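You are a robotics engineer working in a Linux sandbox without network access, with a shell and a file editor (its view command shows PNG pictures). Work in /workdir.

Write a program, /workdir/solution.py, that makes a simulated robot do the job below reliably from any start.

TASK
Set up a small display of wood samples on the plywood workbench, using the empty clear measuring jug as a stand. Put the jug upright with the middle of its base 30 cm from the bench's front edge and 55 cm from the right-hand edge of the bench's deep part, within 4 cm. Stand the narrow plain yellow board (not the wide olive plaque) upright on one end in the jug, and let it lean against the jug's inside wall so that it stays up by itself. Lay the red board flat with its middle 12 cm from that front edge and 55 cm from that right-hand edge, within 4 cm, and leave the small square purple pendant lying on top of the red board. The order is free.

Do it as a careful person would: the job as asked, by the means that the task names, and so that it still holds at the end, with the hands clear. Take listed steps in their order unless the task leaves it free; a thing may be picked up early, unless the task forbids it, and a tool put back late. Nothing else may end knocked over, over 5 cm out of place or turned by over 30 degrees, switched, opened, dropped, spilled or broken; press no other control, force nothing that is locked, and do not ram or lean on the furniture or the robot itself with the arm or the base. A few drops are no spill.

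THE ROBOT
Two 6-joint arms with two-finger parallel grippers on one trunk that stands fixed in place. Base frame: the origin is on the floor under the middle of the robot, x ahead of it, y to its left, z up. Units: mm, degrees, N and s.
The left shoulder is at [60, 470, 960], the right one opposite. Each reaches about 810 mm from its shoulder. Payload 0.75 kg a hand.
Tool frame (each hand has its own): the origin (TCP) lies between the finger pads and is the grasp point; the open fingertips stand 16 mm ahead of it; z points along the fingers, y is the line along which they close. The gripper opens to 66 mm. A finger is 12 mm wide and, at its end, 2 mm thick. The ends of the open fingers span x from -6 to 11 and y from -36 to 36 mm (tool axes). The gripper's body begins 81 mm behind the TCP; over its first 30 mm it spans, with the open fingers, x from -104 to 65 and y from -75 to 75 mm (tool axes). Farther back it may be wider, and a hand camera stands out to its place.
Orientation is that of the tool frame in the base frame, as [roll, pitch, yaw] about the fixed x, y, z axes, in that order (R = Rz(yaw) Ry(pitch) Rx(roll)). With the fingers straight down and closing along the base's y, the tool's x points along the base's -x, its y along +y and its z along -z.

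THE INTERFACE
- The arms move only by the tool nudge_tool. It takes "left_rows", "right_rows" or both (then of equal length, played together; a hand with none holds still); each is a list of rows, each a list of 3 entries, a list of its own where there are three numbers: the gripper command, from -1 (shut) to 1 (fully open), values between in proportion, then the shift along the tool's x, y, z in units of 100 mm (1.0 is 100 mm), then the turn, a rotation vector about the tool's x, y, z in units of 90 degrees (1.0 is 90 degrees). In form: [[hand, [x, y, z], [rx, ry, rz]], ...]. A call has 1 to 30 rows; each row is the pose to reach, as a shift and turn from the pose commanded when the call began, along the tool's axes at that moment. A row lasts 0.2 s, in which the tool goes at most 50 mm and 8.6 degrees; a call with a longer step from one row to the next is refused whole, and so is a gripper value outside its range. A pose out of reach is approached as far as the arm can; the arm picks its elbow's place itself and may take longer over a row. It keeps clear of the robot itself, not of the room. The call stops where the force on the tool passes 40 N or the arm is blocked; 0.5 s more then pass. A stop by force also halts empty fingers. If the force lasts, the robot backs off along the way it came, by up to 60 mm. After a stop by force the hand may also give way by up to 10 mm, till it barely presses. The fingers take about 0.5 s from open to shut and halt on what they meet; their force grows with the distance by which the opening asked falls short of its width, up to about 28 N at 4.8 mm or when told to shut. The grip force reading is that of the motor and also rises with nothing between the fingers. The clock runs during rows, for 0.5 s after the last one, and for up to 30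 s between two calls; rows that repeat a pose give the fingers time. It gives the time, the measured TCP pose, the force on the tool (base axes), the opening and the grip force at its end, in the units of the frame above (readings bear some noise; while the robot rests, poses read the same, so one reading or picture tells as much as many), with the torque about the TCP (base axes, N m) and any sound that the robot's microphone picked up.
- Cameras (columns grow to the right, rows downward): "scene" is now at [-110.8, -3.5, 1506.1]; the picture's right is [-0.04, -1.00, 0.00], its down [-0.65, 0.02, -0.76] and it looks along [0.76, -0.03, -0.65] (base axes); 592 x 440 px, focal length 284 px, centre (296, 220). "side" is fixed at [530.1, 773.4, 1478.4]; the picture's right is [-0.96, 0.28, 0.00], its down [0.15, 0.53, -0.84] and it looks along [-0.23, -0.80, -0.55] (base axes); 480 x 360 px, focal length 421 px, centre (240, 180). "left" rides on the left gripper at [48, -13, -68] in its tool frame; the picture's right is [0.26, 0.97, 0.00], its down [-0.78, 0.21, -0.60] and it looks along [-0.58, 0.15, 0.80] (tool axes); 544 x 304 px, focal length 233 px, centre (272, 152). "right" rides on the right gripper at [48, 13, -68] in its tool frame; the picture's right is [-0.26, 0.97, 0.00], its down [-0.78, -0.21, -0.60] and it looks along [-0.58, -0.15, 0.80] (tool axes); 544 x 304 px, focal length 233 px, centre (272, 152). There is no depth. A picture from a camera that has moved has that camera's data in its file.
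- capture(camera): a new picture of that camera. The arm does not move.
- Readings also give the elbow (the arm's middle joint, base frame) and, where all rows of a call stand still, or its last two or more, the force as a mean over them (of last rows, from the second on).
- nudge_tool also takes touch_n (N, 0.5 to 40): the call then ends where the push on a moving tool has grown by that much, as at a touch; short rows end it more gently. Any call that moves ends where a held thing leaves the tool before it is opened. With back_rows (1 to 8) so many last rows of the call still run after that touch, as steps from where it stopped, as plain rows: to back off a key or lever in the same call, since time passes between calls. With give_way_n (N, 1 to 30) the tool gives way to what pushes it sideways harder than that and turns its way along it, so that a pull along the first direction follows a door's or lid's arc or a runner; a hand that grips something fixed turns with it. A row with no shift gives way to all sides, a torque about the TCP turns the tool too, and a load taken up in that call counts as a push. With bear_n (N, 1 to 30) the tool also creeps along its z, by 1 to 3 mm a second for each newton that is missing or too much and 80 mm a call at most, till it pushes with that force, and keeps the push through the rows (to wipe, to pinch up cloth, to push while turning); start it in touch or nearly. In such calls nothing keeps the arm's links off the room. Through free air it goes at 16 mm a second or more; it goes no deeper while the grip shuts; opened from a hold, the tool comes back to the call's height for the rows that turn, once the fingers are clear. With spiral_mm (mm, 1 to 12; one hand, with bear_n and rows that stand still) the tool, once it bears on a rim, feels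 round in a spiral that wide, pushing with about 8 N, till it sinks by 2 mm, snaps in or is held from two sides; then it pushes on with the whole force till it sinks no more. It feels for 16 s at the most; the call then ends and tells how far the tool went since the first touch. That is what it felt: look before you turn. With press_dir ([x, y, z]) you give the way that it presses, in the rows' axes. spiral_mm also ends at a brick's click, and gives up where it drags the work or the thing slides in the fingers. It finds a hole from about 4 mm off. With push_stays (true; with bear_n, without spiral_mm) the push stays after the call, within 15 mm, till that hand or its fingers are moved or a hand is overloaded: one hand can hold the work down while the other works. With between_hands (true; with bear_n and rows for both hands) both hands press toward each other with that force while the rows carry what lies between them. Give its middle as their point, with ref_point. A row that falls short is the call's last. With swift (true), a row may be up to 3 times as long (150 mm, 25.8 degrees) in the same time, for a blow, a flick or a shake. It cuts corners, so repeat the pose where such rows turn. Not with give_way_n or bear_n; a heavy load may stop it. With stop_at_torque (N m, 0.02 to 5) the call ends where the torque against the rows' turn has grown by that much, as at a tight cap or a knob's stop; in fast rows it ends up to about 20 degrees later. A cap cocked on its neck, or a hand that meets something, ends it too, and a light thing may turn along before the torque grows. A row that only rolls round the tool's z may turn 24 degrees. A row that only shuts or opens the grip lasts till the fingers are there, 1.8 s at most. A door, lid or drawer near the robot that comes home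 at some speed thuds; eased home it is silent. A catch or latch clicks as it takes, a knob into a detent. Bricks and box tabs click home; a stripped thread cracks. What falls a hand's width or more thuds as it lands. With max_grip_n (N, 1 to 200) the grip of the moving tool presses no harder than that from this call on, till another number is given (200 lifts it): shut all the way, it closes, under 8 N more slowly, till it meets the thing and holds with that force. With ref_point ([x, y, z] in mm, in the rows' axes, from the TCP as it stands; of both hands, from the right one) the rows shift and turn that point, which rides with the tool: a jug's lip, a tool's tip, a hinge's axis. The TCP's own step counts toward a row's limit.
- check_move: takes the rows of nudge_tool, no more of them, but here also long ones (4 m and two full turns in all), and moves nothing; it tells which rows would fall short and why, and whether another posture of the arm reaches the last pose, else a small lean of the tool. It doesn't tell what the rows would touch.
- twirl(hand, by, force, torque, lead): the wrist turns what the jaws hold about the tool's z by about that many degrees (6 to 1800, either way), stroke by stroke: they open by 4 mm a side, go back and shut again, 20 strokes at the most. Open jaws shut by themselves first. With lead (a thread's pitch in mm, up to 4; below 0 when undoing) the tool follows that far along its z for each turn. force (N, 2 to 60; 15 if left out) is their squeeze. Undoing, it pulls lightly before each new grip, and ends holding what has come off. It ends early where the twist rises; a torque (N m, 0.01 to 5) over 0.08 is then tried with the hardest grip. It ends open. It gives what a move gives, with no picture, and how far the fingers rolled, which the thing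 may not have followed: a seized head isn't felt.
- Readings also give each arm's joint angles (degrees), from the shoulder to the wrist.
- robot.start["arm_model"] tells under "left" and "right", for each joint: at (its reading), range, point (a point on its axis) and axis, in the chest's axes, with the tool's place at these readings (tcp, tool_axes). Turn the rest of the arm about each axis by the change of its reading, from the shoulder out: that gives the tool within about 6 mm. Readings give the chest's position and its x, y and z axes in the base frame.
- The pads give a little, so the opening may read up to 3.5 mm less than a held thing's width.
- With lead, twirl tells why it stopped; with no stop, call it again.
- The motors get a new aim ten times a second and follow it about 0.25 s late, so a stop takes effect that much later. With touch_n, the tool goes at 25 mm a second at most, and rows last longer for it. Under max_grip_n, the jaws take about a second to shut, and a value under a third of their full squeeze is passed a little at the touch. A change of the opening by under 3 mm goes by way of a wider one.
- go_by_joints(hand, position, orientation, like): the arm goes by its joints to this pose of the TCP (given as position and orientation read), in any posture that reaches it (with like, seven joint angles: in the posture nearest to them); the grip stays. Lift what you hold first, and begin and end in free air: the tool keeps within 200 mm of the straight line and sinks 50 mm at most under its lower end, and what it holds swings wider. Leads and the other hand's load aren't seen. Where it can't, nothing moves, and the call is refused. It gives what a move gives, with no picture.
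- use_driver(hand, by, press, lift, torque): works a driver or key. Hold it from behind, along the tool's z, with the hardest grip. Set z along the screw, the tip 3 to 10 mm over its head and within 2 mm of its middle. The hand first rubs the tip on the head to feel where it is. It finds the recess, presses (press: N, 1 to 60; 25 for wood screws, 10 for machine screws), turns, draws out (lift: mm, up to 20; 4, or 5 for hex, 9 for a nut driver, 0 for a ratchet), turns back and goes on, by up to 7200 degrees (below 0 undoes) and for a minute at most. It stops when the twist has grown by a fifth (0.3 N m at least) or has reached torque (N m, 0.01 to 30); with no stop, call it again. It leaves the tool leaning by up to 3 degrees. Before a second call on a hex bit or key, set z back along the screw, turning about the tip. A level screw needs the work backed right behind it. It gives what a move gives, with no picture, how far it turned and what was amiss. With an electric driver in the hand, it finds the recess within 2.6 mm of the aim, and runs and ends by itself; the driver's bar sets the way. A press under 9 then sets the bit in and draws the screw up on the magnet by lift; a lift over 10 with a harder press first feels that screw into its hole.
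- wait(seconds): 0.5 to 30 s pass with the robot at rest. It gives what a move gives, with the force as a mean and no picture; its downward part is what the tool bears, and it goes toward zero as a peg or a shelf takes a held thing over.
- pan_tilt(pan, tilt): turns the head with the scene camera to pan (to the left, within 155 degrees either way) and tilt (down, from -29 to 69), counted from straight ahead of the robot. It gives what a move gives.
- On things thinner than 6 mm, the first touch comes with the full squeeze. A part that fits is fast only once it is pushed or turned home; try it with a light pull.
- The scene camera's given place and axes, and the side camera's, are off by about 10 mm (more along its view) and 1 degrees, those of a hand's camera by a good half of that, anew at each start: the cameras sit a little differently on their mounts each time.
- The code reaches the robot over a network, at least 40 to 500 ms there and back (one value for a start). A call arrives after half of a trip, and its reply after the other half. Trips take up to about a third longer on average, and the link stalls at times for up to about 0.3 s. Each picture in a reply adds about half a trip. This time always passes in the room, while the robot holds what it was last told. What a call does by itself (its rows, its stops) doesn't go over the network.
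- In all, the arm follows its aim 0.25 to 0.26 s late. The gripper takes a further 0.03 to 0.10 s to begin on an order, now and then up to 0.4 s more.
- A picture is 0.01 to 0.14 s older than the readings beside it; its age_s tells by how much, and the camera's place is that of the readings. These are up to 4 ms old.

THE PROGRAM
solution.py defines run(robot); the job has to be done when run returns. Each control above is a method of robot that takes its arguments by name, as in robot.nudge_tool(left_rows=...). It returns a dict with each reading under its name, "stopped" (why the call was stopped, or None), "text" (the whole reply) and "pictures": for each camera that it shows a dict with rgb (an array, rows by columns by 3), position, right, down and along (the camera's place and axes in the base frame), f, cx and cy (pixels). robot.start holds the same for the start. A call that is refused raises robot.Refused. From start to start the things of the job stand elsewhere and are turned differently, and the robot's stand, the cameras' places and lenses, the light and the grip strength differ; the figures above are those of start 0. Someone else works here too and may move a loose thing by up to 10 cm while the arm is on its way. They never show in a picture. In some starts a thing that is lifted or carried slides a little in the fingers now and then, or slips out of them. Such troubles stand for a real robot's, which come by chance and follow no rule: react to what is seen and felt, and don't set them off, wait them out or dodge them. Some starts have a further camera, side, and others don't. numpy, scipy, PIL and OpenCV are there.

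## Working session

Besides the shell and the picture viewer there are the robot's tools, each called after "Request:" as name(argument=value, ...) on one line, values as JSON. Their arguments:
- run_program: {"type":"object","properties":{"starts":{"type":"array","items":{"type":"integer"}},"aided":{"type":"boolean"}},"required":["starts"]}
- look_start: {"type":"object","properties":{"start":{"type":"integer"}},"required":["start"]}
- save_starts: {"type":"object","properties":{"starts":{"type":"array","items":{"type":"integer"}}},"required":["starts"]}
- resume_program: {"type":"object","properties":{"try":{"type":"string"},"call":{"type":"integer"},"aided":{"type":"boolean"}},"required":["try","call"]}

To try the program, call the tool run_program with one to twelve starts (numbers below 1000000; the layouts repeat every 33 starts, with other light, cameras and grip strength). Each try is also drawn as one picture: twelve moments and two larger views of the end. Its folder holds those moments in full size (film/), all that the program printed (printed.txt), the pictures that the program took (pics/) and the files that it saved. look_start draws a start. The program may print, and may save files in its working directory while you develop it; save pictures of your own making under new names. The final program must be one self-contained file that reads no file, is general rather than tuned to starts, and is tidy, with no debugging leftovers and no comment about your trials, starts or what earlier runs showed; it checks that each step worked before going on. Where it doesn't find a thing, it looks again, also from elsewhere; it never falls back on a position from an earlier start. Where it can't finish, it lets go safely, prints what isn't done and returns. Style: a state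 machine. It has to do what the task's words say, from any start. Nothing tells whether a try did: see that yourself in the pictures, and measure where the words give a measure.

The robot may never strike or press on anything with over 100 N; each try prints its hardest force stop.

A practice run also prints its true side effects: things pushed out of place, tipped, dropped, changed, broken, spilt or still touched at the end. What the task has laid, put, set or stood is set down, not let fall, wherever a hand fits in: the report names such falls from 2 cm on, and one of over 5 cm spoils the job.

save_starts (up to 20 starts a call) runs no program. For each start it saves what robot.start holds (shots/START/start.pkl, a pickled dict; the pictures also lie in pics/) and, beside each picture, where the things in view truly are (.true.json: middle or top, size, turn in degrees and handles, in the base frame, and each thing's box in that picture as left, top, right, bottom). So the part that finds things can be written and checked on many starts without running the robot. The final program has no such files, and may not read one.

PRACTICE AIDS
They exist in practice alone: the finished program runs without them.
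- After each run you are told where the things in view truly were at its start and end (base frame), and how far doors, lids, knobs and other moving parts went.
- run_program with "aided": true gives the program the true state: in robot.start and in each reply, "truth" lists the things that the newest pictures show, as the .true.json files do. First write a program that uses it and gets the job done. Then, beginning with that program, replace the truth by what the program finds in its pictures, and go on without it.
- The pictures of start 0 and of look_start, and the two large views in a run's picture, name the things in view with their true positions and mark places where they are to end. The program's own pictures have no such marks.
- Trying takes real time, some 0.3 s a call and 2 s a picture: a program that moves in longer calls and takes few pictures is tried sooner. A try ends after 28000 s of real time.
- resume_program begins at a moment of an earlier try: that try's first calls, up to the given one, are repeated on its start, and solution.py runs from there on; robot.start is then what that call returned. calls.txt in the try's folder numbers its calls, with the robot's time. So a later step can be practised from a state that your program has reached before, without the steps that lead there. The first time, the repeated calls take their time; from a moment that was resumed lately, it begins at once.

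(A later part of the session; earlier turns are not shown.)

```bash
cd /workdir; cat src/80_job*; cat dev/ed.py dev/build.sh
```

```text
# ---------------------------------------------------------------- the state machine

# Postures from which a hand's camera sees the middle of the bench; between them they turn every joint.
SURVEY = np.array([[20, -7, 100, 55, 65, 20], [20, 28, 50, 50, 95, 120], [55, 38, 30, -15, 60, 150],
                   [55, 32, 35, -30, 90, 100], [45, 2, 80, 0, 85, 0], [60, 37, 35, -55, 95, -95],
                   [35, -22, 115, -20, 35, -100], [30, 31, 35, 30, 90, -140]], float)
HEAD_AIMS = ((-3, 50), (-20, 54), (14, 44))
FAINT, SEEN, PLAIN = 0.35, 0.55, 0.8    # the likeness from which a thing may be there, is seen, is beyond doubt
PRESS = 7.0                             # mm that the fingertips aim below a board's top, to slide it
MOST_TRIES, MOST_SETBACKS = 14, 40      # for one thing, and in all


class Job:
    """Each state is a method that does one step, checks it, and returns the next state."""

    def __init__(self, robot):
        self.rig = Rig(robot)
        self.bench = self.display = self.planner = None
        self.order = []                         # in which the things are taken up
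        self.wanted = self.thing = None         # the thing that is next to be put in place, and the one moved for that
        self.arm = self.plan = self.stroke = self.goal = self.goals = None
        self.tries = Counter()                  # how often each thing was taken up
        self.misled = Counter()                 # how often it was not found where it had been seen
        self.measured = set()                   # the things that lie as a hand's camera last saw them
        self.in_sight = set()                   # those that the head ought to see where they are
        self.setbacks = 0
        self.retreats = self.corrections = 0    # with the thing that is in the hand

    def run(self):
        state = self.get_ready
        while state:
            try:
                state = state()
            except Setback as setback:
                print(f"{state.__name__}: {setback}")
                self.setbacks += 1
                state = self.recover if self.setbacks < MOST_SETBACKS + 10 else None
        self.report()

    def report(self):
        if self.display is None:
            print("Not done: nothing was moved, as the bench could not be measured.")
            return
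        left = [thing.name for thing in self.display.things if not self.display.is_done(thing)]
        print("Not done: " + ", ".join(left) if left else "The display is set up.")

    # ------------------------------------------------------------ states: getting to know the place

    def get_ready(self):
        for arm in self.rig.arms:
            arm.go_by_joints(HOME)
        if self.setbacks > 3:
            return None
        for aim in HEAD_AIMS:
            self.rig.turn_head(*aim)
            self.bench = Bench.find(self.rig.look(), BENCH_HEIGHT)
            if self.bench:
                return self.calibrate
        return None

    def calibrate(self):
        views = []
        for shift in ([0, 0, 0, 0, 0, 0], [-6, -2, 0, 8, 5, 10]):
            for arm in self.rig.arms:
                for q in SURVEY + shift:
                    arm.follow([q], BRISK)
                    views.append(arm.look())
                arm.follow([HOME], BRISK)
            views.append(self.rig.look())
            mounted = [arm.eye.fit_mount([view.rgb for view in views if view.eye is arm.eye]) for arm in self.rig.arms]
            if all(mounted) and Calibration(views, self.bench).run():
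                break
        else:
            return None
        self.bench = Bench.find(views[-1], self.bench.z)
        if self.bench is None:
            raise Setback("the bench's edges are not clear")
        for eye in {view.eye for view in views}:
            eye.wood = self.bench.colour([view for view in views if view.eye is eye])
        self.display = Display(self.bench)
        self.planner = Planner(self.rig.arms, self.bench, self.display.things)
        self.order = list(self.display.things)
        return self.take_stock

    def take_stock(self):
        """With both arms at rest, see where everything is; take up the first thing that is not surely in its place."""
        display = self.display
        self.keep_watch()
        left = [thing for thing in self.order if self.tries[thing] < MOST_TRIES and self.setbacks < MOST_SETBACKS]
        for thing in display.things:
            if thing.pose is None and thing in left:
                self.search(thing)
        for thing in left:
            stand = display.stand.get(thing)
            if not (display.is_done(thing) and thing in self.measured) and (not stand or display.is_done(stand)):
                self.wanted = self.thing = thing
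                self.tries[thing] += 1 if thing.pose else MOST_TRIES / 2
                return self.choose if thing.pose else self.take_stock
        return None

    # ------------------------------------------------------------ states: moving one thing

    def choose(self):
        """Look at the thing from near by; if another one is in its way, that is taken up first."""
        display, thing = self.display, self.thing
        self.examine(thing)
        if display.is_done(thing):
            return self.withdraw
        blocked = [(display.in_the_way(thing, goal), goal) for goal in display.goals(thing)]
        self.goals = [goal for others, goal in blocked if not others]
        first = min((others for others, _ in blocked), key=len)
        if not first and thing is display.jug and self.tries[thing] < MOST_TRIES / 2:
            goal = min(self.goals, key=lambda goal: goal.cost)
            first = self.planner.hemmed_in(thing, goal, display.left_to_move(thing))
        if first:
            self.thing = first[-1]
            self.examine(self.thing)
            self.goals = display.spots(self.thing, self.thing.pose.p)
        return self.make_plan

    def make_plan(self):
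        """Choose how to move the thing: straight to a goal, by way of a free spot, or by sliding it nearer first."""
        display, planner, thing = self.display, self.planner, self.thing
        if thing is self.wanted:
            grasps = display.grasps(thing)
            plan, cost = planner.transfer(thing, grasps, self.goals)
            if cost > 6:
                relay, relay_cost = planner.relay(thing, grasps, self.goals, display.spots(thing, thing.pose.p))
                if relay_cost + 3 < cost:
                    plan, self.goals = relay, [relay.goal]
        else:
            plan, _ = planner.transfer(thing, thing.grasps(rolls=ROLLS), self.goals)
        effort = planner.pick_cost(plan.arm, thing, thing.pose, plan.grasp) if plan else math.inf
        self.stroke = planner.stroke(thing, effort - 10) if display.lies_flat(thing) else None
        if self.stroke:
            self.use(self.stroke.arm)
            return self.slide_nearer
        if plan is None:
            self.order.sort(key=lambda other: other is self.wanted)
            raise Setback(f"there is no way to move the {thing.name} yet")
        self.use(plan.arm)
        self.plan = plan
        return self.approach

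    def slide_nearer(self):
        """Draw the thing toward the robot with the shut fingertips; where it has got to is then seen anew."""
        arm, thing, (_, tool, shift) = self.arm, self.thing, self.stroke
        self.travel(backed_off(tool))
        if self.keep_watch():
            raise Setback("something has been moved meanwhile")
        arm.set_opening(0.0)
        self.measured.discard(thing)
        self.go_straight(tool.raised(PRESS), within=2.0)
        self.go_straight(tool.raised(-PRESS))
        self.go_straight(tool.raised(-PRESS).shifted(shift))
        thing.pose = thing.pose.shifted(shift)
        self.go_straight(backed_off(arm.pose))
        arm.set_opening(FULL_OPENING)
        return self.withdraw

    def approach(self):
        """Bring the open hand to just over the thing, which is measured again on the way."""
        grasp = self.plan.grasp
        self.travel(backed_off(self.thing.pose @ grasp.hold))
        for _ in range(2):
            self.confirm(self.thing)
            self.arm.set_opening(grasp.opening)
            tool = self.thing.pose @ grasp.hold
            self.go_straight(tool.toward(backed_off(tool), 0.5), within=1.2)
        return self.grip

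    def grip(self):
        arm, thing = self.arm, self.thing
        tool = thing.pose @ self.plan.grasp.hold
        self.go_straight(tool, within=1.5)
        if arm.pose.gap(tool)[0] > 5:
            raise Setback(f"the fingers did not get around the {thing.name}")
        self.measured.discard(thing)
        arm.set_opening(0.0)
        self.check_grip()
        arm.load, arm.hold = thing, thing.pose.inv() @ arm.pose
        self.retreats = self.corrections = 0
        return self.lift

    def lift(self):
        """Lift the thing a little; if it has slid far down the fingers, it goes back to be gripped anew."""
        arm, thing, before = self.arm, self.thing, self.arm.hold
        self.go_straight(arm.pose.raised(LIFT))
        self.see_hold()
        if thing is not self.display.jug and (arm.hold(PAD) - before(PAD)) @ thing.pose.R[2] > 0.4 * thing.thickness:
            self.goals = [Goal(thing.pose, LIFT, 0.0)]
        self.keep_watch()
        return self.carry

    def carry(self):
        """Bring the thing over its goal, and once more if it has shifted in the hand or its stand has been moved."""
        arm, thing, before = self.arm, self.thing, self.arm.hold
        self.goal, _ = self.planner.best_goal(arm, thing, arm.hold, self.plan.grasp.opening, self.goals, arm.q)
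        if self.goal is None:
            raise Setback(f"the {thing.name} cannot be set down as it is held")
        self.travel((self.goal.pose @ arm.hold).raised(self.goal.drop))
        self.see_hold()
        changed = self.keep_watch() or max(arm.hold.gap(before)) > 6
        self.corrections += 1
        return self.carry if changed and self.corrections < 4 else self.lower

    def lower(self):
        """Down to just over the goal; on a long way down, the hold is looked at again."""
        arm = self.arm
        for height in np.linspace(self.goal.drop, LIFT, 1 + math.ceil((self.goal.drop - LIFT) / 60)):
            self.go_straight((self.goal.pose @ arm.hold).raised(height), within=1.5)
            if height < self.goal.drop:
                self.see_hold()
        self.go_straight((self.goal.pose @ arm.hold).raised(LIFT - 6))
        return self.touch_down

    def touch_down(self):
        """Sink by short steps till the thing is at its goal's height or something bears it."""
        arm, level = self.arm, (self.goal.pose @ self.arm.hold).p[2]
        free_aim, stalls = arm.aim, 0
        while arm.pose.p[2] > level + 0.5 and stalls < min(7, 0.6 * (arm.pose.p[2] - level)):
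            step = np.clip(arm.pose.p[2] - level, 1.5, 3.0)
            stalls = stalls + 1 if arm.sink(step) < 0.3 * step else 0
            free_aim = free_aim if stalls else arm.aim
        if arm.pose.p[2] > level + LIFT and self.retreats < 2:
            raise Setback(f"the {self.thing.name} does not go down all the way")
        arm.send([free_aim])
        return self.release

    def release(self):
        arm, thing, goal = self.arm, self.thing, self.goal.pose
        thing.pose = goal.shifted((arm.load_pose.p - goal.p) * [1, 1, 0])
        arm.load = None
        arm.set_opening(self.plan.grasp.opening)
        self.go_straight(backed_off(arm.pose))
        arm.set_opening(FULL_OPENING)
        self.in_sight.add(thing)
        return self.withdraw

    def withdraw(self):
        self.plan = None
        self.use(None)
        return self.take_stock

    def recover(self):
        """Free the hand: what it still holds is set down on a free spot or, failing that, right where it is."""
        arm, thing = self.arm, self.thing
        if self.planner is None:
            return self.get_ready
        if arm is None:
            return self.take_stock
        self.rig.call("wait", seconds=1.0)
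        if arm.load and arm.opening >= min(self.plan.grasp.widths[0], 3) and self.retreats < 3:
            self.retreats += 1
            held = arm.load_pose
            if self.retreats == 1:
                self.goals, self.corrections = self.display.spots(thing, held.p), 0
                return self.carry
            self.goal = Goal(held.raised(self.bench.z - held(thing.skin)[:, 2].min()), LIFT, 0.0)
            return self.touch_down
        if arm.load:
            lost = arm.load_pose
            thing.pose = self.display.flat_on(thing, np.r_[lost.p[:2], self.bench.z], heading(lost.R[:, 0]))
            arm.load = None
        if self.plan:
            self.planner.failures.append((thing, self.plan))
            opening, self.plan = self.plan.grasp.opening, None
            arm.set_opening(max(opening, min(arm.opening, FULL_OPENING)))
        higher = self.planner.lifted(arm, arm.q, 50) if arm.pose.p[2] < self.bench.z + 220 else None
        if higher is not None:
            arm.follow([higher], SLOW)
        arm.set_opening(FULL_OPENING)
        return self.withdraw

    # ------------------------------------------------------------ moving

    def use(self, arm):
        """Work with this arm from now on; the other one goes to rest."""
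        if self.arm and self.arm is not arm:
            self.go_to(HOME)
            self.arm.go_by_joints(HOME)
        self.arm = arm

    def go_to(self, q):
        arm = self.arm
        opening = self.plan.grasp.opening if arm.load else arm.opening
        path = self.planner.route(arm, arm.q, q, opening, arm.load, arm.hold)
        if path is None:
            raise Setback("there is no free way for the hand")
        arm.follow(path, GENTLE if arm.load else BRISK)

    def travel(self, tool):
        q = self.planner.posture(self.arm, tool)
        if q is None:
            raise Setback("the place is out of reach")
        self.go_to(q)

    def go_straight(self, tool, within=None):
        arm = self.arm
        start = arm.pose
        count = 1 + int(start.gap(tool)[0] / 10)
        path = [arm.links.readings_for(start.toward(tool, (k + 1) / count), arm.q) for k in range(count)]
        if any(arm.links.margin(q) < -5 for q in path):
            raise Setback("the straight way is out of reach")
        arm.follow(path, SLOW)
        if within:
            arm.settle(path[-1], within)

    # ------------------------------------------------------------ looking

    def refit(self, thing, view):
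        """The thing's pose in a view, about where it was, and the likeness."""
        standing = thing is self.display.yellow and self.display.on_stand(thing, thing.pose)
        pose = thing.fit([view], thing.pose, LOOSE if standing else LYING)
        return pose, thing.likeness([view], pose)

    def track(self, thing, view):
        """As refit, or a likelier pose near by if in doubt; what stands up looks less plain than what lies."""
        pose, likeness = self.refit(thing, view)
        if likeness < (FAINT if thing is self.display.jug or abs(pose.R[2, 0]) > 0.7 else PLAIN):
            other, better = self.display.find(thing, [view], thing.pose.p)
            if better > max(SEEN, likeness + 0.12):
                return other, better
        return pose, likeness

    def keep_watch(self):
        """See with the head which things have been moved, of those that are neither in the hand nor hidden by it."""
        display, view, load = self.display, self.rig.look(), self.arm and self.arm.load
        moved = set()
        for thing in display.things:
            if thing.pose and thing is not load and view.shows(thing.pose(thing.skin)).mean() > 0.85:
                pose, likeness = self.track(thing, view)
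                if likeness > SEEN and view.apart(pose.p, thing.pose.p) > 14:
                    thing.pose = pose
                    moved.add(thing)
                if likeness > FAINT:
                    self.in_sight.add(thing)
                elif thing in self.in_sight:
                    self.in_sight.remove(thing)
                    moved.add(thing)
        self.measured -= moved
        if load and moved:
            stand = self.goals[0].onto
            if stand in moved:
                raise Setback(f"the {stand.name} is no longer where it was")
            self.goals = [goal for goal in self.goals if not display.in_the_way(load, goal)]
        return moved

    def search(self, thing):
        """Look for a thing all over the bench: with the head, unless that has misled before, then with the hands."""
        pose, likeness = self.display.find(thing, [self.rig.look()])
        if self.misled[thing] % 3 == 2:
            likeness = 0.0
        for left, back in product((600, 850, 350, 130), (130, 330)):
            if likeness < SEEN and self.look_from_near(self.bench.spot(back, left), 330):
                pose, likeness = self.display.find(thing, [self.arm.look()])
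        self.use(None)
        if likeness >= SEEN:
            thing.pose = pose

    def look_from_near(self, place, distance, choice=0):
        options = self.planner.viewpoints(place, distance)
        if options:
            arm, q = options[choice % len(options)]
            self.use(arm)
            self.go_to(q)
        return bool(options)

    def examine(self, thing):
        """Measure a thing with a hand's camera: which way round and which side up it lies."""
        for choice in (0, 3, 6):
            if self.look_from_near(thing.pose.p, 300 if thing is self.display.jug else 250, choice + self.setbacks % 3):
                views = [self.arm.look(), self.rig.look()]
                pose, likeness = self.display.find(thing, views, thing.pose.p)
                if likeness > SEEN:
                    thing.pose = pose
                    if views[0].shows(pose(thing.skin)).mean() > 0.55:
                        self.measured.add(thing)
                        return
        thing.pose = None
        self.misled[thing] += 1
        raise Setback(f"the {thing.name} is not where it was thought to be")

    def confirm(self, thing):
        """Measure the thing from where the hand is; it has to be where it was."""
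        pose, likeness = self.refit(thing, self.arm.look())
        if likeness < SEEN or pose.gap(thing.pose)[0] > 15:
            self.measured.discard(thing)
            raise Setback(f"the {thing.name} is no longer where it was")
        thing.pose = pose

    def check_grip(self):
        low, high = self.plan.grasp.widths
        if not low <= self.arm.opening <= high:
            raise Setback(f"the {self.thing.name} is not in the fingers (they are {self.arm.opening:.0f} mm apart)")

    def see_hold(self):
        """Check that the thing is still held, and measure how a piece of wood sits in the hand."""
        arm, thing = self.arm, self.thing
        self.check_grip()
        if thing is not self.display.jug:
            views = [arm.look()]
            pose = thing.fit(views, arm.load_pose, GRIPPED, pivot=arm.pose @ Pose(p=PAD))
            if thing.likeness(views, pose) > 0.5:
                arm.hold = pose.inv() @ arm.pose


def run(robot):
    Job(robot).run()
def sub(f,a,b,n=1):
    f='/workdir/src/'+[x for x in __import__('os').listdir('/workdir/src') if x.startswith(f)][0] if len(f)==2 else f
    s=open(f).read(); assert s.count(a)>=1,(f,a); open(f,'w').write(s.replace(a,b) if n==0 else s.replace(a,b,n))
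def cut(f,a,z,b):
    f='/workdir/src/'+[x for x in __import__('os').listdir('/workdir/src') if x.startswith(f)][0] if len(f)==2 else f
    s=open(f).read(); i=s.index(a); j=s.index(z,i+1) if z else len(s); open(f,'w').write(s[:i]+b+s[j:])
cd /workdir
if [ "$1" = final ]; then cat src/[0-9]*.py > solution.py; else (cat src/[0-9]*.py; echo "VERB=${1:-0}"; cat dev/rec.py; [ -n "$2" ] && cat $2) > solution.py; fi
python -m py_compile solution.py && wc -l solution.py
```

```bash
cd /workdir; cat src/50_slabs* src/55_jug*; cat dev/rec.py; cat dev/t10.py
```

```text
# ---------------------------------------------------------------- the boards and the pendant

LYING = np.array([15, 15, 0.01, 0.01, 0.01, 10])        # how freely a fit may shift (mm) and turn (degrees) a thing
LOOSE = np.array([10, 10, 10, 10, 10, 10])
GRIPPED = np.array([8, 1, 4, 1.5, 8, 4])
LEANS, ROLLS = (0, 12, -12, 22, -22, 30, -30, 38, -38), (0, 9, -9)      # of the fingers in a grip, degrees
PAD = np.array([3.0, 0.0, 5.0])                         # the middle of what the fingers grip, in the tool's axes

Grasp = namedtuple("Grasp", "hold opening widths cost")  # hold: the tool in the thing's frame; widths: of a good grip


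def yellow_tint(redder, bluer, _):
    return ramp(redder + bluer, 0, -0.26) * ramp(bluer, 0, -0.08)


def red_tint(redder, bluer, _):
    return ramp(redder, 0.04, 0.34) * ramp(redder + bluer, -0.12, -0.02)


def purple_tint(redder, bluer, brighter):
    return (ramp(redder + bluer, 0.01, 0.15) * ramp(redder, -0.05, 0.01) * ramp(redder, 0.36, 0.24)
            * ramp(bluer, -0.06, 0) * ramp(brighter, 0.25, 0.05))


class Slab:
    """A flat convex piece of wood, known by its outline and tint. Its frame lies at its middle, x along it."""

    def __init__(self, name, outline, thickness, tint):
        self.name, self.thickness, self.tint = name, thickness, tint
        self.outline = np.array(outline, float)
        self.size = np.ptp(self.outline, axis=0)
        self.corners = np.array([[*corner, z] for corner in self.outline for z in (-thickness / 2, thickness / 2)])
        edges = np.roll(self.outline, -1, axis=0) - self.outline
        self.normals = np.vstack([unit(np.c_[edges[:, 1], -edges[:, 0], np.zeros(len(edges))]), UP, -UP])
        self.offsets = (self.corners @ self.normals.T).max(0)
        self.skin = np.vstack([np.linspace(a, b, 2 + int(np.linalg.norm(b - a) / 6))
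                               for a, b in zip(self.corners, np.roll(self.corners, -2, axis=0))])
        self.rests = [np.eye(3), rot_x(180)]                    # the ways it can lie: on a face, or on a long edge
        self.rests += [rot_x(90) @ rot_z(-90 - heading(normal)) for normal, edge in zip(self.normals, edges)
                       if np.linalg.norm(edge) > 90]
        self.pose = None

    def distance(self, points):
        return (self.pose.inv()(points) @ self.normals.T - self.offsets).max(-1)

    def extent(self, way):
        """How far it reaches from its middle in this direction."""
        return 1 / (self.normals @ (way @ self.pose.R) / self.offsets).max()

    def resting(self, R, place):
        """Its pose with these axes, its middle over the place and its lowest corner at the place's height."""
        return Pose(R, place).raised(-(self.corners @ R[2]).min())

    def edge_points(self, pose, camera):
        """Points along its outline as the camera sees it (own axes), their pixels, and the outward normals."""
        corners = camera.project(pose(self.corners))
        hull = cv2.convexHull(corners.astype(np.float32), returnPoints=False).ravel()
        points, normals = [], []
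        for a, b in zip(hull, np.roll(hull, -1)):
            along = corners[b] - corners[a]
            count = int(min(np.linalg.norm(along) / 2, np.linalg.norm(self.corners[b] - self.corners[a]) / 2.5))
            points += list(np.linspace(self.corners[a], self.corners[b], count + 2)[1:-1])
            normals += [unit(np.array([along[1], -along[0]]))] * count
        points = np.reshape(points, (-1, 3))
        return points, camera.project(pose(points)), np.reshape(normals, (-1, 2))

    def fit(self, views, start, freedom, pivot=None, slack=10.0):
        """The pose near start at which its outline lies best on the tinted patch in each view."""
        pivot = pivot or Pose(p=start.p)
        seen = [(view, view.camera(), self.tint(*view.tones)) for view in views]
        change = np.zeros(6)
        for reach in (slack, slack, slack / 2, 3.0, 2.0):
            pose, marks = start.swung(pivot, change * freedom), []
            for view, camera, tint in seen:
                scale = camera.f / np.linalg.norm(pose.p - camera.pose.p)               # pixels a mm
                points, pixels, normals = self.edge_points(pose, camera)
                found, rise = find_edges(-tint, pixels, normals, max(2, round(reach * scale)))
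                good = (rise > 0.1) & view.within(found) & view.shows(pose(points)) & (sample(view.clear, found) > 0.99)
                marks.append((camera, points[good], found[good], normals[good], max(0.7, reach * scale / 4)))

            def misfit(trial):
                moved = start.swung(pivot, trial * freedom)
                gaps = np.concatenate([((camera.project(moved(points)) - found) * normals).sum(1) / tolerance
                                       for camera, points, found, normals, tolerance in marks])
                return np.r_[np.sign(gaps) * np.sqrt(np.log1p(gaps ** 2)), trial]

            change = least_squares(misfit, change, max_nfev=8).x
        return start.swung(pivot, change * freedom)

    def likeness(self, views, pose):
        """The mean overlap (0 to 1) of its silhouette with the tinted patch there."""
        shares = []
        for view in views:
            camera, inside = view.camera(), view.silhouette(pose(self.corners))
            margin = 1 + round(12 * camera.f / np.linalg.norm(pose.p - camera.pose.p))
            near = (cv2.blur(inside.astype(np.float32), (2 * margin + 1,) * 2) > 1e-4) * view.clear
            tint = ramp(self.tint(*view.tones), 0.25, 0.55)
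            shares.append((near * inside * tint).sum() / ((near * np.maximum(inside, tint)).sum() + 5))
        return float(np.mean(shares))

    def find(self, views, bench, level=0.0, near=None):
        """Its likeliest pose in the first view, lying at this level (within 150 mm of near), and the likeness."""
        view, cell = views[0], 3.0
        grid = bench.grid(cell, inset=-110, depth=620, length=1300) + UP * (level + self.thickness / 2)
        tint, known = view.from_above(ramp(self.tint(*view.tones), 0.25, 0.55), grid)
        evidence = (tint - 0.4) * known
        half = int(self.size[0] / 2 / cell) + 8
        offsets = cell * np.mgrid[-half:half + 1, -half:half + 1].transpose(1, 2, 0)
        allowed = bench.bears(grid) & (True if near is None else np.linalg.norm((grid - near)[..., :2], axis=-1) < 150)
        tries = []
        for turn in range(0, 180, 6):
            beyond = (np.abs(offsets @ rot_z(turn)[:2, :2]) - self.size / 2).max(-1)
            body, border = beyond < 0, (beyond > 8) & (beyond < 20)
            score = (cv2.filter2D(evidence, -1, (body / body.sum()).astype(np.float32))
                     - cv2.filter2D(tint * known, -1, (border / border.sum()).astype(np.float32)))
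            best = np.unravel_index(np.where(allowed, score, -1).argmax(), score.shape)
            tries.append((score[best], turn + bench.turn, grid[best] - UP * self.thickness / 2))
        _, turn, place = max(tries, key=lambda entry: entry[0])
        poses = [self.fit([view], self.resting(rot_z(turn + about) @ rest, place), LYING)
                 for rest in self.rests for about in (0, 180)]
        return max(((pose, self.likeness([view], pose)) for pose in poses), key=lambda entry: entry[1])

    def span(self, station, across):
        """Where two opposite sides lie on one of its axes, at a station along its length, and their mean slope."""
        if across == 2:
            return -self.thickness / 2, self.thickness / 2, 0.0
        sides = []
        for sign in (-1, 1):
            facing = sign * self.normals[:, 1] > 0.5
            normals, offsets = self.normals[facing], self.offsets[facing]
            places = (offsets - normals[:, 0] * station) / normals[:, 1]
            nearest = np.argmin(sign * places)
            sides.append((places[nearest], wrap(heading(normals[nearest]) - 90, 180)))
        return sides[0][0], sides[1][0], (sides[0][1] + sides[1][1]) / 2

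    def grasps(self, stations=(0, -18, 15, -35, 38, -60), rolls=(0,)):
        """Grips across the thing, the fingertips just clear of what it lies on; if it stands, from both faces.
        The fingers lean along the thing and, for more reach, roll a little about its length."""
        found, square = [], self.size[0] < 50
        tops = (UP, -UP) if abs(self.pose.R[2, 0]) > 0.7 else (self.pose.R[2],)
        stations, spins = ((0,), (0, 180, 90, 270)) if square else (stations, (0, 180))
        for top, station, spin, lean, roll in product(tops, stations, spins, LEANS, rolls):
            floor, height, flat = (self.corners @ top).min(), np.ptp(self.corners @ top), abs(top[2]) > 0.7
            low, high, slope = self.span(station, 1 if flat else 2)
            along = rot_z(slope)[:, 0]
            along = unit(along - top * (along @ top))
            middle = np.array([station, (low + high) / 2 if flat else 0.0, 0.0])
            upright = Pose(np.c_[along, np.cross(top, along), top], middle + top * (floor - middle @ top))
            tool = Pose(rot_z(spin) @ rot_x(roll) @ FINGERS_DOWN @ rot_y(lean)) @ Pose(p=-PAD)
            opening = min(FULL_OPENING, high - low + 18)
            tips = tool(list(product((-2, 10), (-opening / 2, opening / 2), (16,))))[:, 2].min()
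            hold = upright @ tool.raised(max(2.0, height - 22) - tips)
            cost = (lean / 20) ** 2 + ((station - stations[0]) / 25) ** 2 + (roll / 5) ** 2
            if abs(roll) < 0.5 * height:
                found.append(Grasp(hold, opening, (high - low - 7, high - low + 6), cost))
        return found


def make_slabs():
    return (Slab("yellow board", [(-80, -28), (81, -28), (76, 8.5), (30, 28.5), (-70.3, 23)], 19, yellow_tint),
            Slab("red board", [(-90, -30), (81, -30), (89.5, 10.5), (28.7, 28.3), (-71.3, 17.8)], 16, red_tint),
            Slab("pendant", [(-18, -18), (18, -18), (18, 18), (-18, 18)], 8, purple_tint))

# ---------------------------------------------------------------- the jug

def around(radius, azimuths, heights):
    """Points at these azimuths (degrees) and heights about the z axis."""
    radius, azimuths, heights = np.broadcast_arrays(radius, np.radians(azimuths), heights)
    return np.stack([radius * np.cos(azimuths), radius * np.sin(azimuths), heights], -1).reshape(-1, 3)


class Jug:
    """The clear jug. Its frame lies at the middle of its base, x toward the handle."""

    name = "jug"
    HEIGHT, FLOOR, FOOT = 125.0, 3.5, 31.5
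    size = (148.0, 100.0)
    SLANT = 5.3                                                 # of the wall, degrees

    def __init__(self):
        ring, levels = np.arange(0, 360, 5.0), np.arange(5, 121, 8.0)[:, None]
        rim = around(self.radius(124) + self.spout(ring, 124), ring, 124.0)
        bow = [(54, 117), (60, 117), (66, 116), (72, 113), (76, 107)] + [(79, z) for z in range(100, 25, -7)]
        handle = np.array([[x, y, z] for y in (-7, 0, 7) for x, z in bow], float)
        wall = around(self.radius(levels) + self.spout(ring, levels), ring, levels)
        marks = np.vstack([around(self.radius(heights), azimuths, heights) for azimuths, heights in (
            (np.arange(81, 101, 3.0), np.array([[27.5], [45], [61], [77.5], [93], [108]])),
            (np.arange(-91, -77, 3.0), np.array([[38.0], [56], [74], [91]])))])
        self.parts = [(around(self.FOOT, ring, 0.0), "dark line", 1.0), (rim, "grey line", 2.0),
                      (wall, "grey patch", 4.0), (handle, "grey patch", 1.0), (marks, "red line", 1.0)]
        self.skin = np.vstack([around(self.radius(0), ring[::3], 0.0), wall[::5], rim[::2], handle + [5, 0, 0]])
        self.pose = None

    @staticmethod
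    def radius(height):
        """Of the middle of the wall."""
        return 37.8 + 0.093 * height

    @staticmethod
    def spout(azimuth, height):
        return 10 * ramp(np.abs(wrap(azimuth)), 140, 180) ** 1.8 * ramp(height, 95, 125)

    def distance(self, points):
        x, y, z = np.moveaxis(self.pose.inv()(points), -1, 0)
        out = np.hypot(x, y) - self.radius(z) - self.spout(np.degrees(np.arctan2(y, x)), z)
        wall = np.maximum(np.abs(out) - 1.2, z - self.HEIGHT)
        handle = np.maximum.reduce([np.abs(x - 69) - 20, np.abs(y) - 11, np.abs(z - 72) - 51])
        return np.minimum.reduce([wall, np.maximum(out, z - self.FLOOR), handle])

    @staticmethod
    def traces(view, place):
        """Images of what a clear jug near this place leaves in a view; all that is not wood behind it is left out."""
        camera = view.camera()
        scale = camera.f / np.linalg.norm(place + 60 * UP - camera.pose.p)
        redder, bluer, brighter = view.tones
        grey = bluer - redder
        plain = view.clear * (np.abs(redder + bluer) < 0.16) * (grey > -0.25) * (grey < 0.42) * (brighter > -1.0)
        plain = cv2.erode(cv2.morphologyEx(plain, cv2.MORPH_CLOSE, np.ones((5, 5))), np.ones((5, 5)), borderValue=0)

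        def standing_out(image, size, least, most):
            sigma = max(least, size * scale)
            return np.clip(image - blur(image * plain, sigma) / (blur(plain, sigma) + 1e-3), -most, most) * plain

        return {"dark line": standing_out(grey - 0.5 * brighter, 4, 1.5, 0.15),
                "grey line": standing_out(grey, 3, 1.5, 0.05),
                "grey patch": standing_out(grey, 10, 3, 0.07),
                "red line": standing_out(redder, 4, 1.5, 0.08)}

    def judge(self, views, place):
        """A function that tells how well the views bear out a pose near this place."""
        seen = [(view.camera(), self.traces(view, place)) for view in views]
        return lambda pose: sum(weight * sample(traces[kind], camera.project(pose(points))).mean()
                                for camera, traces in seen for points, kind, weight in self.parts)

    def foot_rings(self, view, bench, near):
        """The likeliest places of the dark ring under its base."""
        cell, pad = 2.5, 20
        grid = bench.grid(cell, inset=0, depth=450, length=1250)
        redder, bluer, brighter = view.tones
        image, known = (np.pad(plan, pad) for plan in view.from_above(bluer - redder - 0.5 * brighter, grid))
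        total, count = np.zeros((2, *grid.shape[:2]))
        for way in around(1.0, np.arange(0, 360, 7.5), 0.0):
            starts = np.round(np.outer((23, self.FOOT, 44), way[:2]) / cell).astype(int) + pad
            windows = [np.s_[row:row + total.shape[0], column:column + total.shape[1]] for row, column in starts]
            inner, ring, outer = (image[window] for window in windows)
            seen = known[windows[0]] * known[windows[1]] * known[windows[2]]
            total += seen * (np.clip(ring - inner, -0.1, 0.1) + np.clip(ring - outer, -0.1, 0.15)) * (inner < 0.55)
            count += seen
        score = total / (count + 10) * (1 if near is None else np.linalg.norm((grid - near)[..., :2], axis=-1) < 150)
        peaks = np.argwhere((score == cv2.dilate(score, np.ones((9, 9)))) & (score > 0.02))
        places = [grid[tuple(peak)] for peak in sorted(peaks, key=lambda peak: -score[tuple(peak)])[:12]]
        return [place for place in places if self.is_clear(view, place)]

    @staticmethod
    def is_clear(view, place):
        """Whether the wood shows through a ring at this place, as it does not through a grey coaster."""
        redder, bluer, _ = view.tones
        rings = [place + around(np.c_[radii], np.arange(0, 360, 10), 0.0) for radii in ([5, 12, 20], [60, 70])]
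        inside, outside = (np.median(sample(bluer - redder, view.camera().project(ring))) for ring in rings)
        return inside - outside < 0.18

    def fit(self, views, start, freedom, pivot=None):
        """The pose near start that the views bear out best."""
        evidence, pivot = self.judge(views, start.p), pivot or Pose(p=start.p)
        options = {"initial_simplex": np.vstack([np.zeros(6), 0.25 * np.eye(6)]), "xatol": 0.01, "maxfev": 600}
        best = minimize(lambda change: 0.002 * change @ change - evidence(start.swung(pivot, change * freedom)),
                        np.zeros(6), method="Nelder-Mead", options=options)
        return start.swung(pivot, best.x * freedom)

    def likeness(self, views, pose):
        """The evidence for this pose, scaled like a slab's: about 1 for a jug in plain sight."""
        shares = [self.judge([view], pose.p)(pose) / (0.16 if view.eye.links else 0.085) for view in views]
        return float(np.mean(shares))

    def find(self, views, bench, near=None):
        """Its likeliest pose standing on the bench (within 150 mm of near), and the likeness in the first view.
        In doubt, the faint handle points where it did before."""
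        tries = []
        for place in self.foot_rings(views[0], bench, near):
            evidence = self.judge(views, place)
            for pose in (Pose(rot_z(turn), place) for turn in range(0, 360, 8)):
                as_before = self.pose is not None and pose.gap(self.pose)[1] < 25
                tries.append((evidence(pose) + 0.015 * as_before, pose))
        if not tries:
            return None, 0.0
        pose = self.fit(views, max(tries, key=lambda entry: entry[0])[1], LYING)
        return pose, self.likeness(views[:1], pose)

    def grasps(self, **_):
        """Grips on the handle, and pinches of the rim clear of handle and spout; a leaning hand has its camera up."""
        found = [Grasp(Pose(rot_y(lean) @ FINGERS_DOWN, [77, 0, height]) @ Pose(p=-PAD), 50.0, (12.0, 26.0), cost)
                 for lean, height, cost in ((15, 95, 1.0), (30, 98, 1.0), (42, 102, 1.3), (54, 102, 2.0))]
        azimuths = [side * turn for turn in range(35, 140, 15) for side in (1, -1)]
        for azimuth, spin, lean in product(azimuths, (90, -90), (0, 12, 24, 34, 42, 50)):
            height = np.interp(lean, (24, 50), (112, 116))
            wall = Pose(rot_z(azimuth)) @ Pose(rot_y(self.SLANT), [self.radius(height), 0, height])
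            hold = wall @ Pose(rot_z(spin) @ FINGERS_DOWN @ rot_y(lean)) @ Pose(p=-PAD)
            found.append(Grasp(hold, 44.0, (0.3, 14.0), (lean / 24) ** 2 + ((abs(azimuth) - 80) / 70) ** 2))
        return found

# ======== development recorder
import pickle as _pk, time as _tm, traceback as _tb
np.set_printoptions(precision=1,suppress=True,linewidth=220)
_LOG=[]; _ST={'job':None,'truth':{},'n':0,'lk':0}
def _ps(p):
    if p is None: return 'None'
    return f'{p.p.round().astype(int).tolist()} yaw {heading(p.R[:,0]):.0f}'+('' if p.R[2,2]>.999 else f' up {np.round(p.R[2],2).tolist()}')
def _wrap(cls,name,after=None,before=None):
    f=getattr(cls,name)
    def g(self,*a,**k):
        if before: before(self,*a,**k)
        r=f(self,*a,**k)
        if after: after(r,self,*a,**k)
        return r
    g.__name__=name; setattr(cls,name,g)
class _Rob:
    def __init__(s,r): s._r=r; s.start=r.start; s.Refused=r.Refused
    def __getattr__(s,n):
        f=getattr(s._r,n)
        def g(**k):
            r=f(**k); _ST['n']+=1
            if r.get('truth'): _ST['truth'].update({t['name'].split()[0]:dict(t,n=_ST['n']) for t in r['truth']})
            if r.get('stopped'):
                a=_ST['job'].arm
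                print('   STOP',_ST['n'],r['stopped'],a and r[a.name+'_joint angles'])
            if 'sound' in r.get('text','').lower() or 'thud' in r.get('text',''): print('   SOUND',_ST['n'],[l for l in r['text'].splitlines() if 'sound' in l.lower() or 'thud' in l])
            return r
        return g
def _state(name):
    def b(j):
        if VERB or name in('recover',): print(f'[{_ST["n"]} t{j.rig.readings["time"]:.0f}] {name}',j.thing.name if j.thing and name in('choose','recover') else '')
    return b
for _n in ('choose','grip','lift','carry','lower','touch_down','release','recover','take_stock'): _wrap(Job,_n,before=_state(_n))
def _view(v,self,*a):
    j=_ST['job']; v.n=_ST['n']
    if j.display: _LOG.append(dict(n=v.n,view=v,truth=dict(_ST['truth']),poses={t.name:t.pose for t in j.display.things},hold=j.arm and j.arm.hold,load=j.arm and j.arm.load and j.arm.load.name,bench=j.bench))
_wrap(Arm,'look',after=_view); _wrap(Rig,'look',after=_view)
_K={'jug':'measuring','yellow board':'yellow','red board':'red','pendant':'purple'}
def _tr(th):
    t=_ST['truth'].get(_K[th.name])
    if not t: return ''
    c=t["centre"]
    if th.name=='jug': c=(np.array(c)-rot_z(t['yaw'])@[14,0,62]).round().tolist()
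    return f'TRUE{"" if _ST["n"]-t["n"]<2 else "(old)"} {c} yaw {t["yaw"]} tilt {t["tilt"]}'
def _lk(r,th,views,pose): _ST['lk']=r; th.lk=r
_wrap(Slab,'likeness',after=_lk); _wrap(Jug,'likeness',after=_lk)
def _tk(r,j,th,view):
    if VERB>1 or r[1]<.42 or r[0].gap(th.pose)[0]>13 or (VERB and view.eye.links): print('   track',th.name,view.n,'hand' if view.eye.links else 'head',f'{r[1]:.2f} shift {r[0].gap(th.pose)[0]:.0f} vis {view.shows(th.pose(th.skin)).mean():.2f}',_ps(r[0]),_tr(th))
_wrap(Job,'track',after=_tk)
def _fd(r,d,th,views,near=None): _ST['fd']=r[1]
_wrap(Display,'find',after=_fd)
_wrap(Job,'search',after=lambda r,j,th:(VERB or _ST['fd']<.75) and print('   search',th.name,f'{_ST["fd"]:.2f}',_ps(th.pose),_tr(th)))
_wrap(Job,'examine',after=lambda r,j,th:(VERB or _ST['fd']<.75) and print('   examine',_ST['n'],j.arm.name,f'{_ST["fd"]:.2f}',_ps(th.pose),_tr(th)))
_oc=Job.confirm
def _cf(j,th):
    b=th.pose
    try: _oc(j,th)
    except Setback: print('   confirm FAIL',_ST['n'],f'{_ST["lk"]:.2f}',_ps(th.pose),_tr(th)); raise
    if VERB or _ST['lk']<.75: print('   confirm',_ST['n'],f'{_ST["lk"]:.2f} shift {b.gap(th.pose)[0]:.1f}',_ps(th.pose),_tr(th))
Job.confirm=_cf
_wrap(Job,'slide_nearer',before=lambda j:print('   slide',_ST['n'],j.thing.name,j.arm.name,j.stroke.tool.p,j.stroke.shift,j.planner.posture(j.arm,j.stroke.tool),_tr(j.thing)),after=lambda r,j:print('   slid',_tr(j.thing)))
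_wrap(Job,'make_plan',after=lambda r,j:r.__name__=='approach' and print(' ',_ST['n'],j.thing.name[:3],j.arm.name[0],j.plan.grasp.hold.p.round().astype(int).tolist(),'->',j.plan.goal.pose.p.round().astype(int).tolist()))
_wrap(Job,'keep_watch',after=lambda r,j:r and print('   watch: moved',_ST['n'],[t.name for t in r]))
def _sh(r,j):
    d=j.plan.grasp.hold.inv()@j.arm.hold
    if VERB or max(j.plan.grasp.hold.gap(j.arm.hold))>12 or (_ST['lk']<.7 and j.thing.name!='jug'): print('   hold',_ST['n'],f'{_ST["lk"]:.2f} w {j.arm.opening}',d.p,to_rotvec(d.R),'est',_ps(j.arm.pose@j.arm.hold.inv()),_tr(j.thing))
_wrap(Job,'see_hold',after=_sh)
def _td(r,j):
    if VERB or np.linalg.norm(j.arm.pose.p-(j.goal.pose@j.arm.hold).p)>3.5: print('   down',_ST['n'],(j.arm.pose.p-(j.goal.pose@j.arm.hold).p),j.rig.readings[j.arm.name+'_force'])
_wrap(Job,'touch_down',after=_td)
def _gs(r,j,tool,*a,**k):
    if VERB>1: print('   straight',j.arm.pose.p-tool.p,to_rotvec(j.arm.pose.R@tool.R.T),j.rig.readings[j.arm.name+'_force'])
_wrap(Job,'go_straight',after=_gs)
def run(robot):
    j=_ST['job']=Job(_Rob(robot))
    try: j.run()
    except Exception: print(_tb.format_exc())
    finally:
        print('END calls',_ST['n'],'t',j.rig.readings['time'],'setbacks',j.setbacks,'cpu',round(_tm.process_time()))
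        if j.display:
            print('   ',' | '.join(_ps(th.pose).split(' up')[0] for th in j.display.things))
        P=lambda p:None if p is None else (p.R,p.p)
        out=[]
        for e in _LOG:
            v=e['view']; E=v.eye; c=v.camera()
            out.append(dict(n=e['n'],rgb=v.rgb,screens=[x.astype('f4') for x in v.screens],cam=P(c.pose),f=c.f,centre=c.centre,hand=E.links is not None,in_tool=P(E.in_tool().pose) if E.links else None,opening=v.opening,wood=E.wood,truth=e['truth'],poses={k:P(p) for k,p in e['poses'].items()},hold=P(e['hold']),load=e['load'],bench=(e['bench'].corner,e['bench'].turn,e['bench'].z)))
        _pk.dump(out,open('log.pkl','wb'))
exec(open('dev/load.py').read())
S={s.name:s for s in make_slabs()}; K={'yellow board':'yellow','red board':'red','pendant':'purple'}
from collections import defaultdict
lk=defaultdict(list)
for run in sys.argv[1:]:
    V=log(run)[0]
    for n,v in V.items():
        if v.tool and v.e['load'] in S:
            th=S[v.e['load']]; st=v.tool@v.hold.inv(); pv=v.tool@Pose(p=PAD); T=np.array(v.truth[K[th.name]]['centre'])
            ps=[th.fit([v],st.shifted(v.tool.R@np.array([x,0,z])),GRIPPED,pivot=pv) for x,z in ((0,0),(12,0),(-12,0),(0,10))]
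            ps2=[th.fit([v],st.shifted(st.R[:,0]*x),GRIPPED,pivot=pv) for x in (12,-12,24,-24)]
            L=[th.likeness([v],p) for p in ps+ps2]; e=[np.linalg.norm(p.p-T) for p in ps+ps2]; b=int(np.argmax(L)); lk[th.name].append(L[0])
            if L[0]<.93 or L[b]>L[0]+.01: print(run,n,th.name[:3],f'first {L[0]:.2f} e {e[0]:.0f} | best {b} {L[b]:.2f} e {e[b]:.0f} moved {ps[0].gap((ps+ps2)[b])[0]:.0f}',np.round(L,2))
for k in lk: print(k,len(lk[k]),np.percentile(lk[k],[0,5,25,50]))
```

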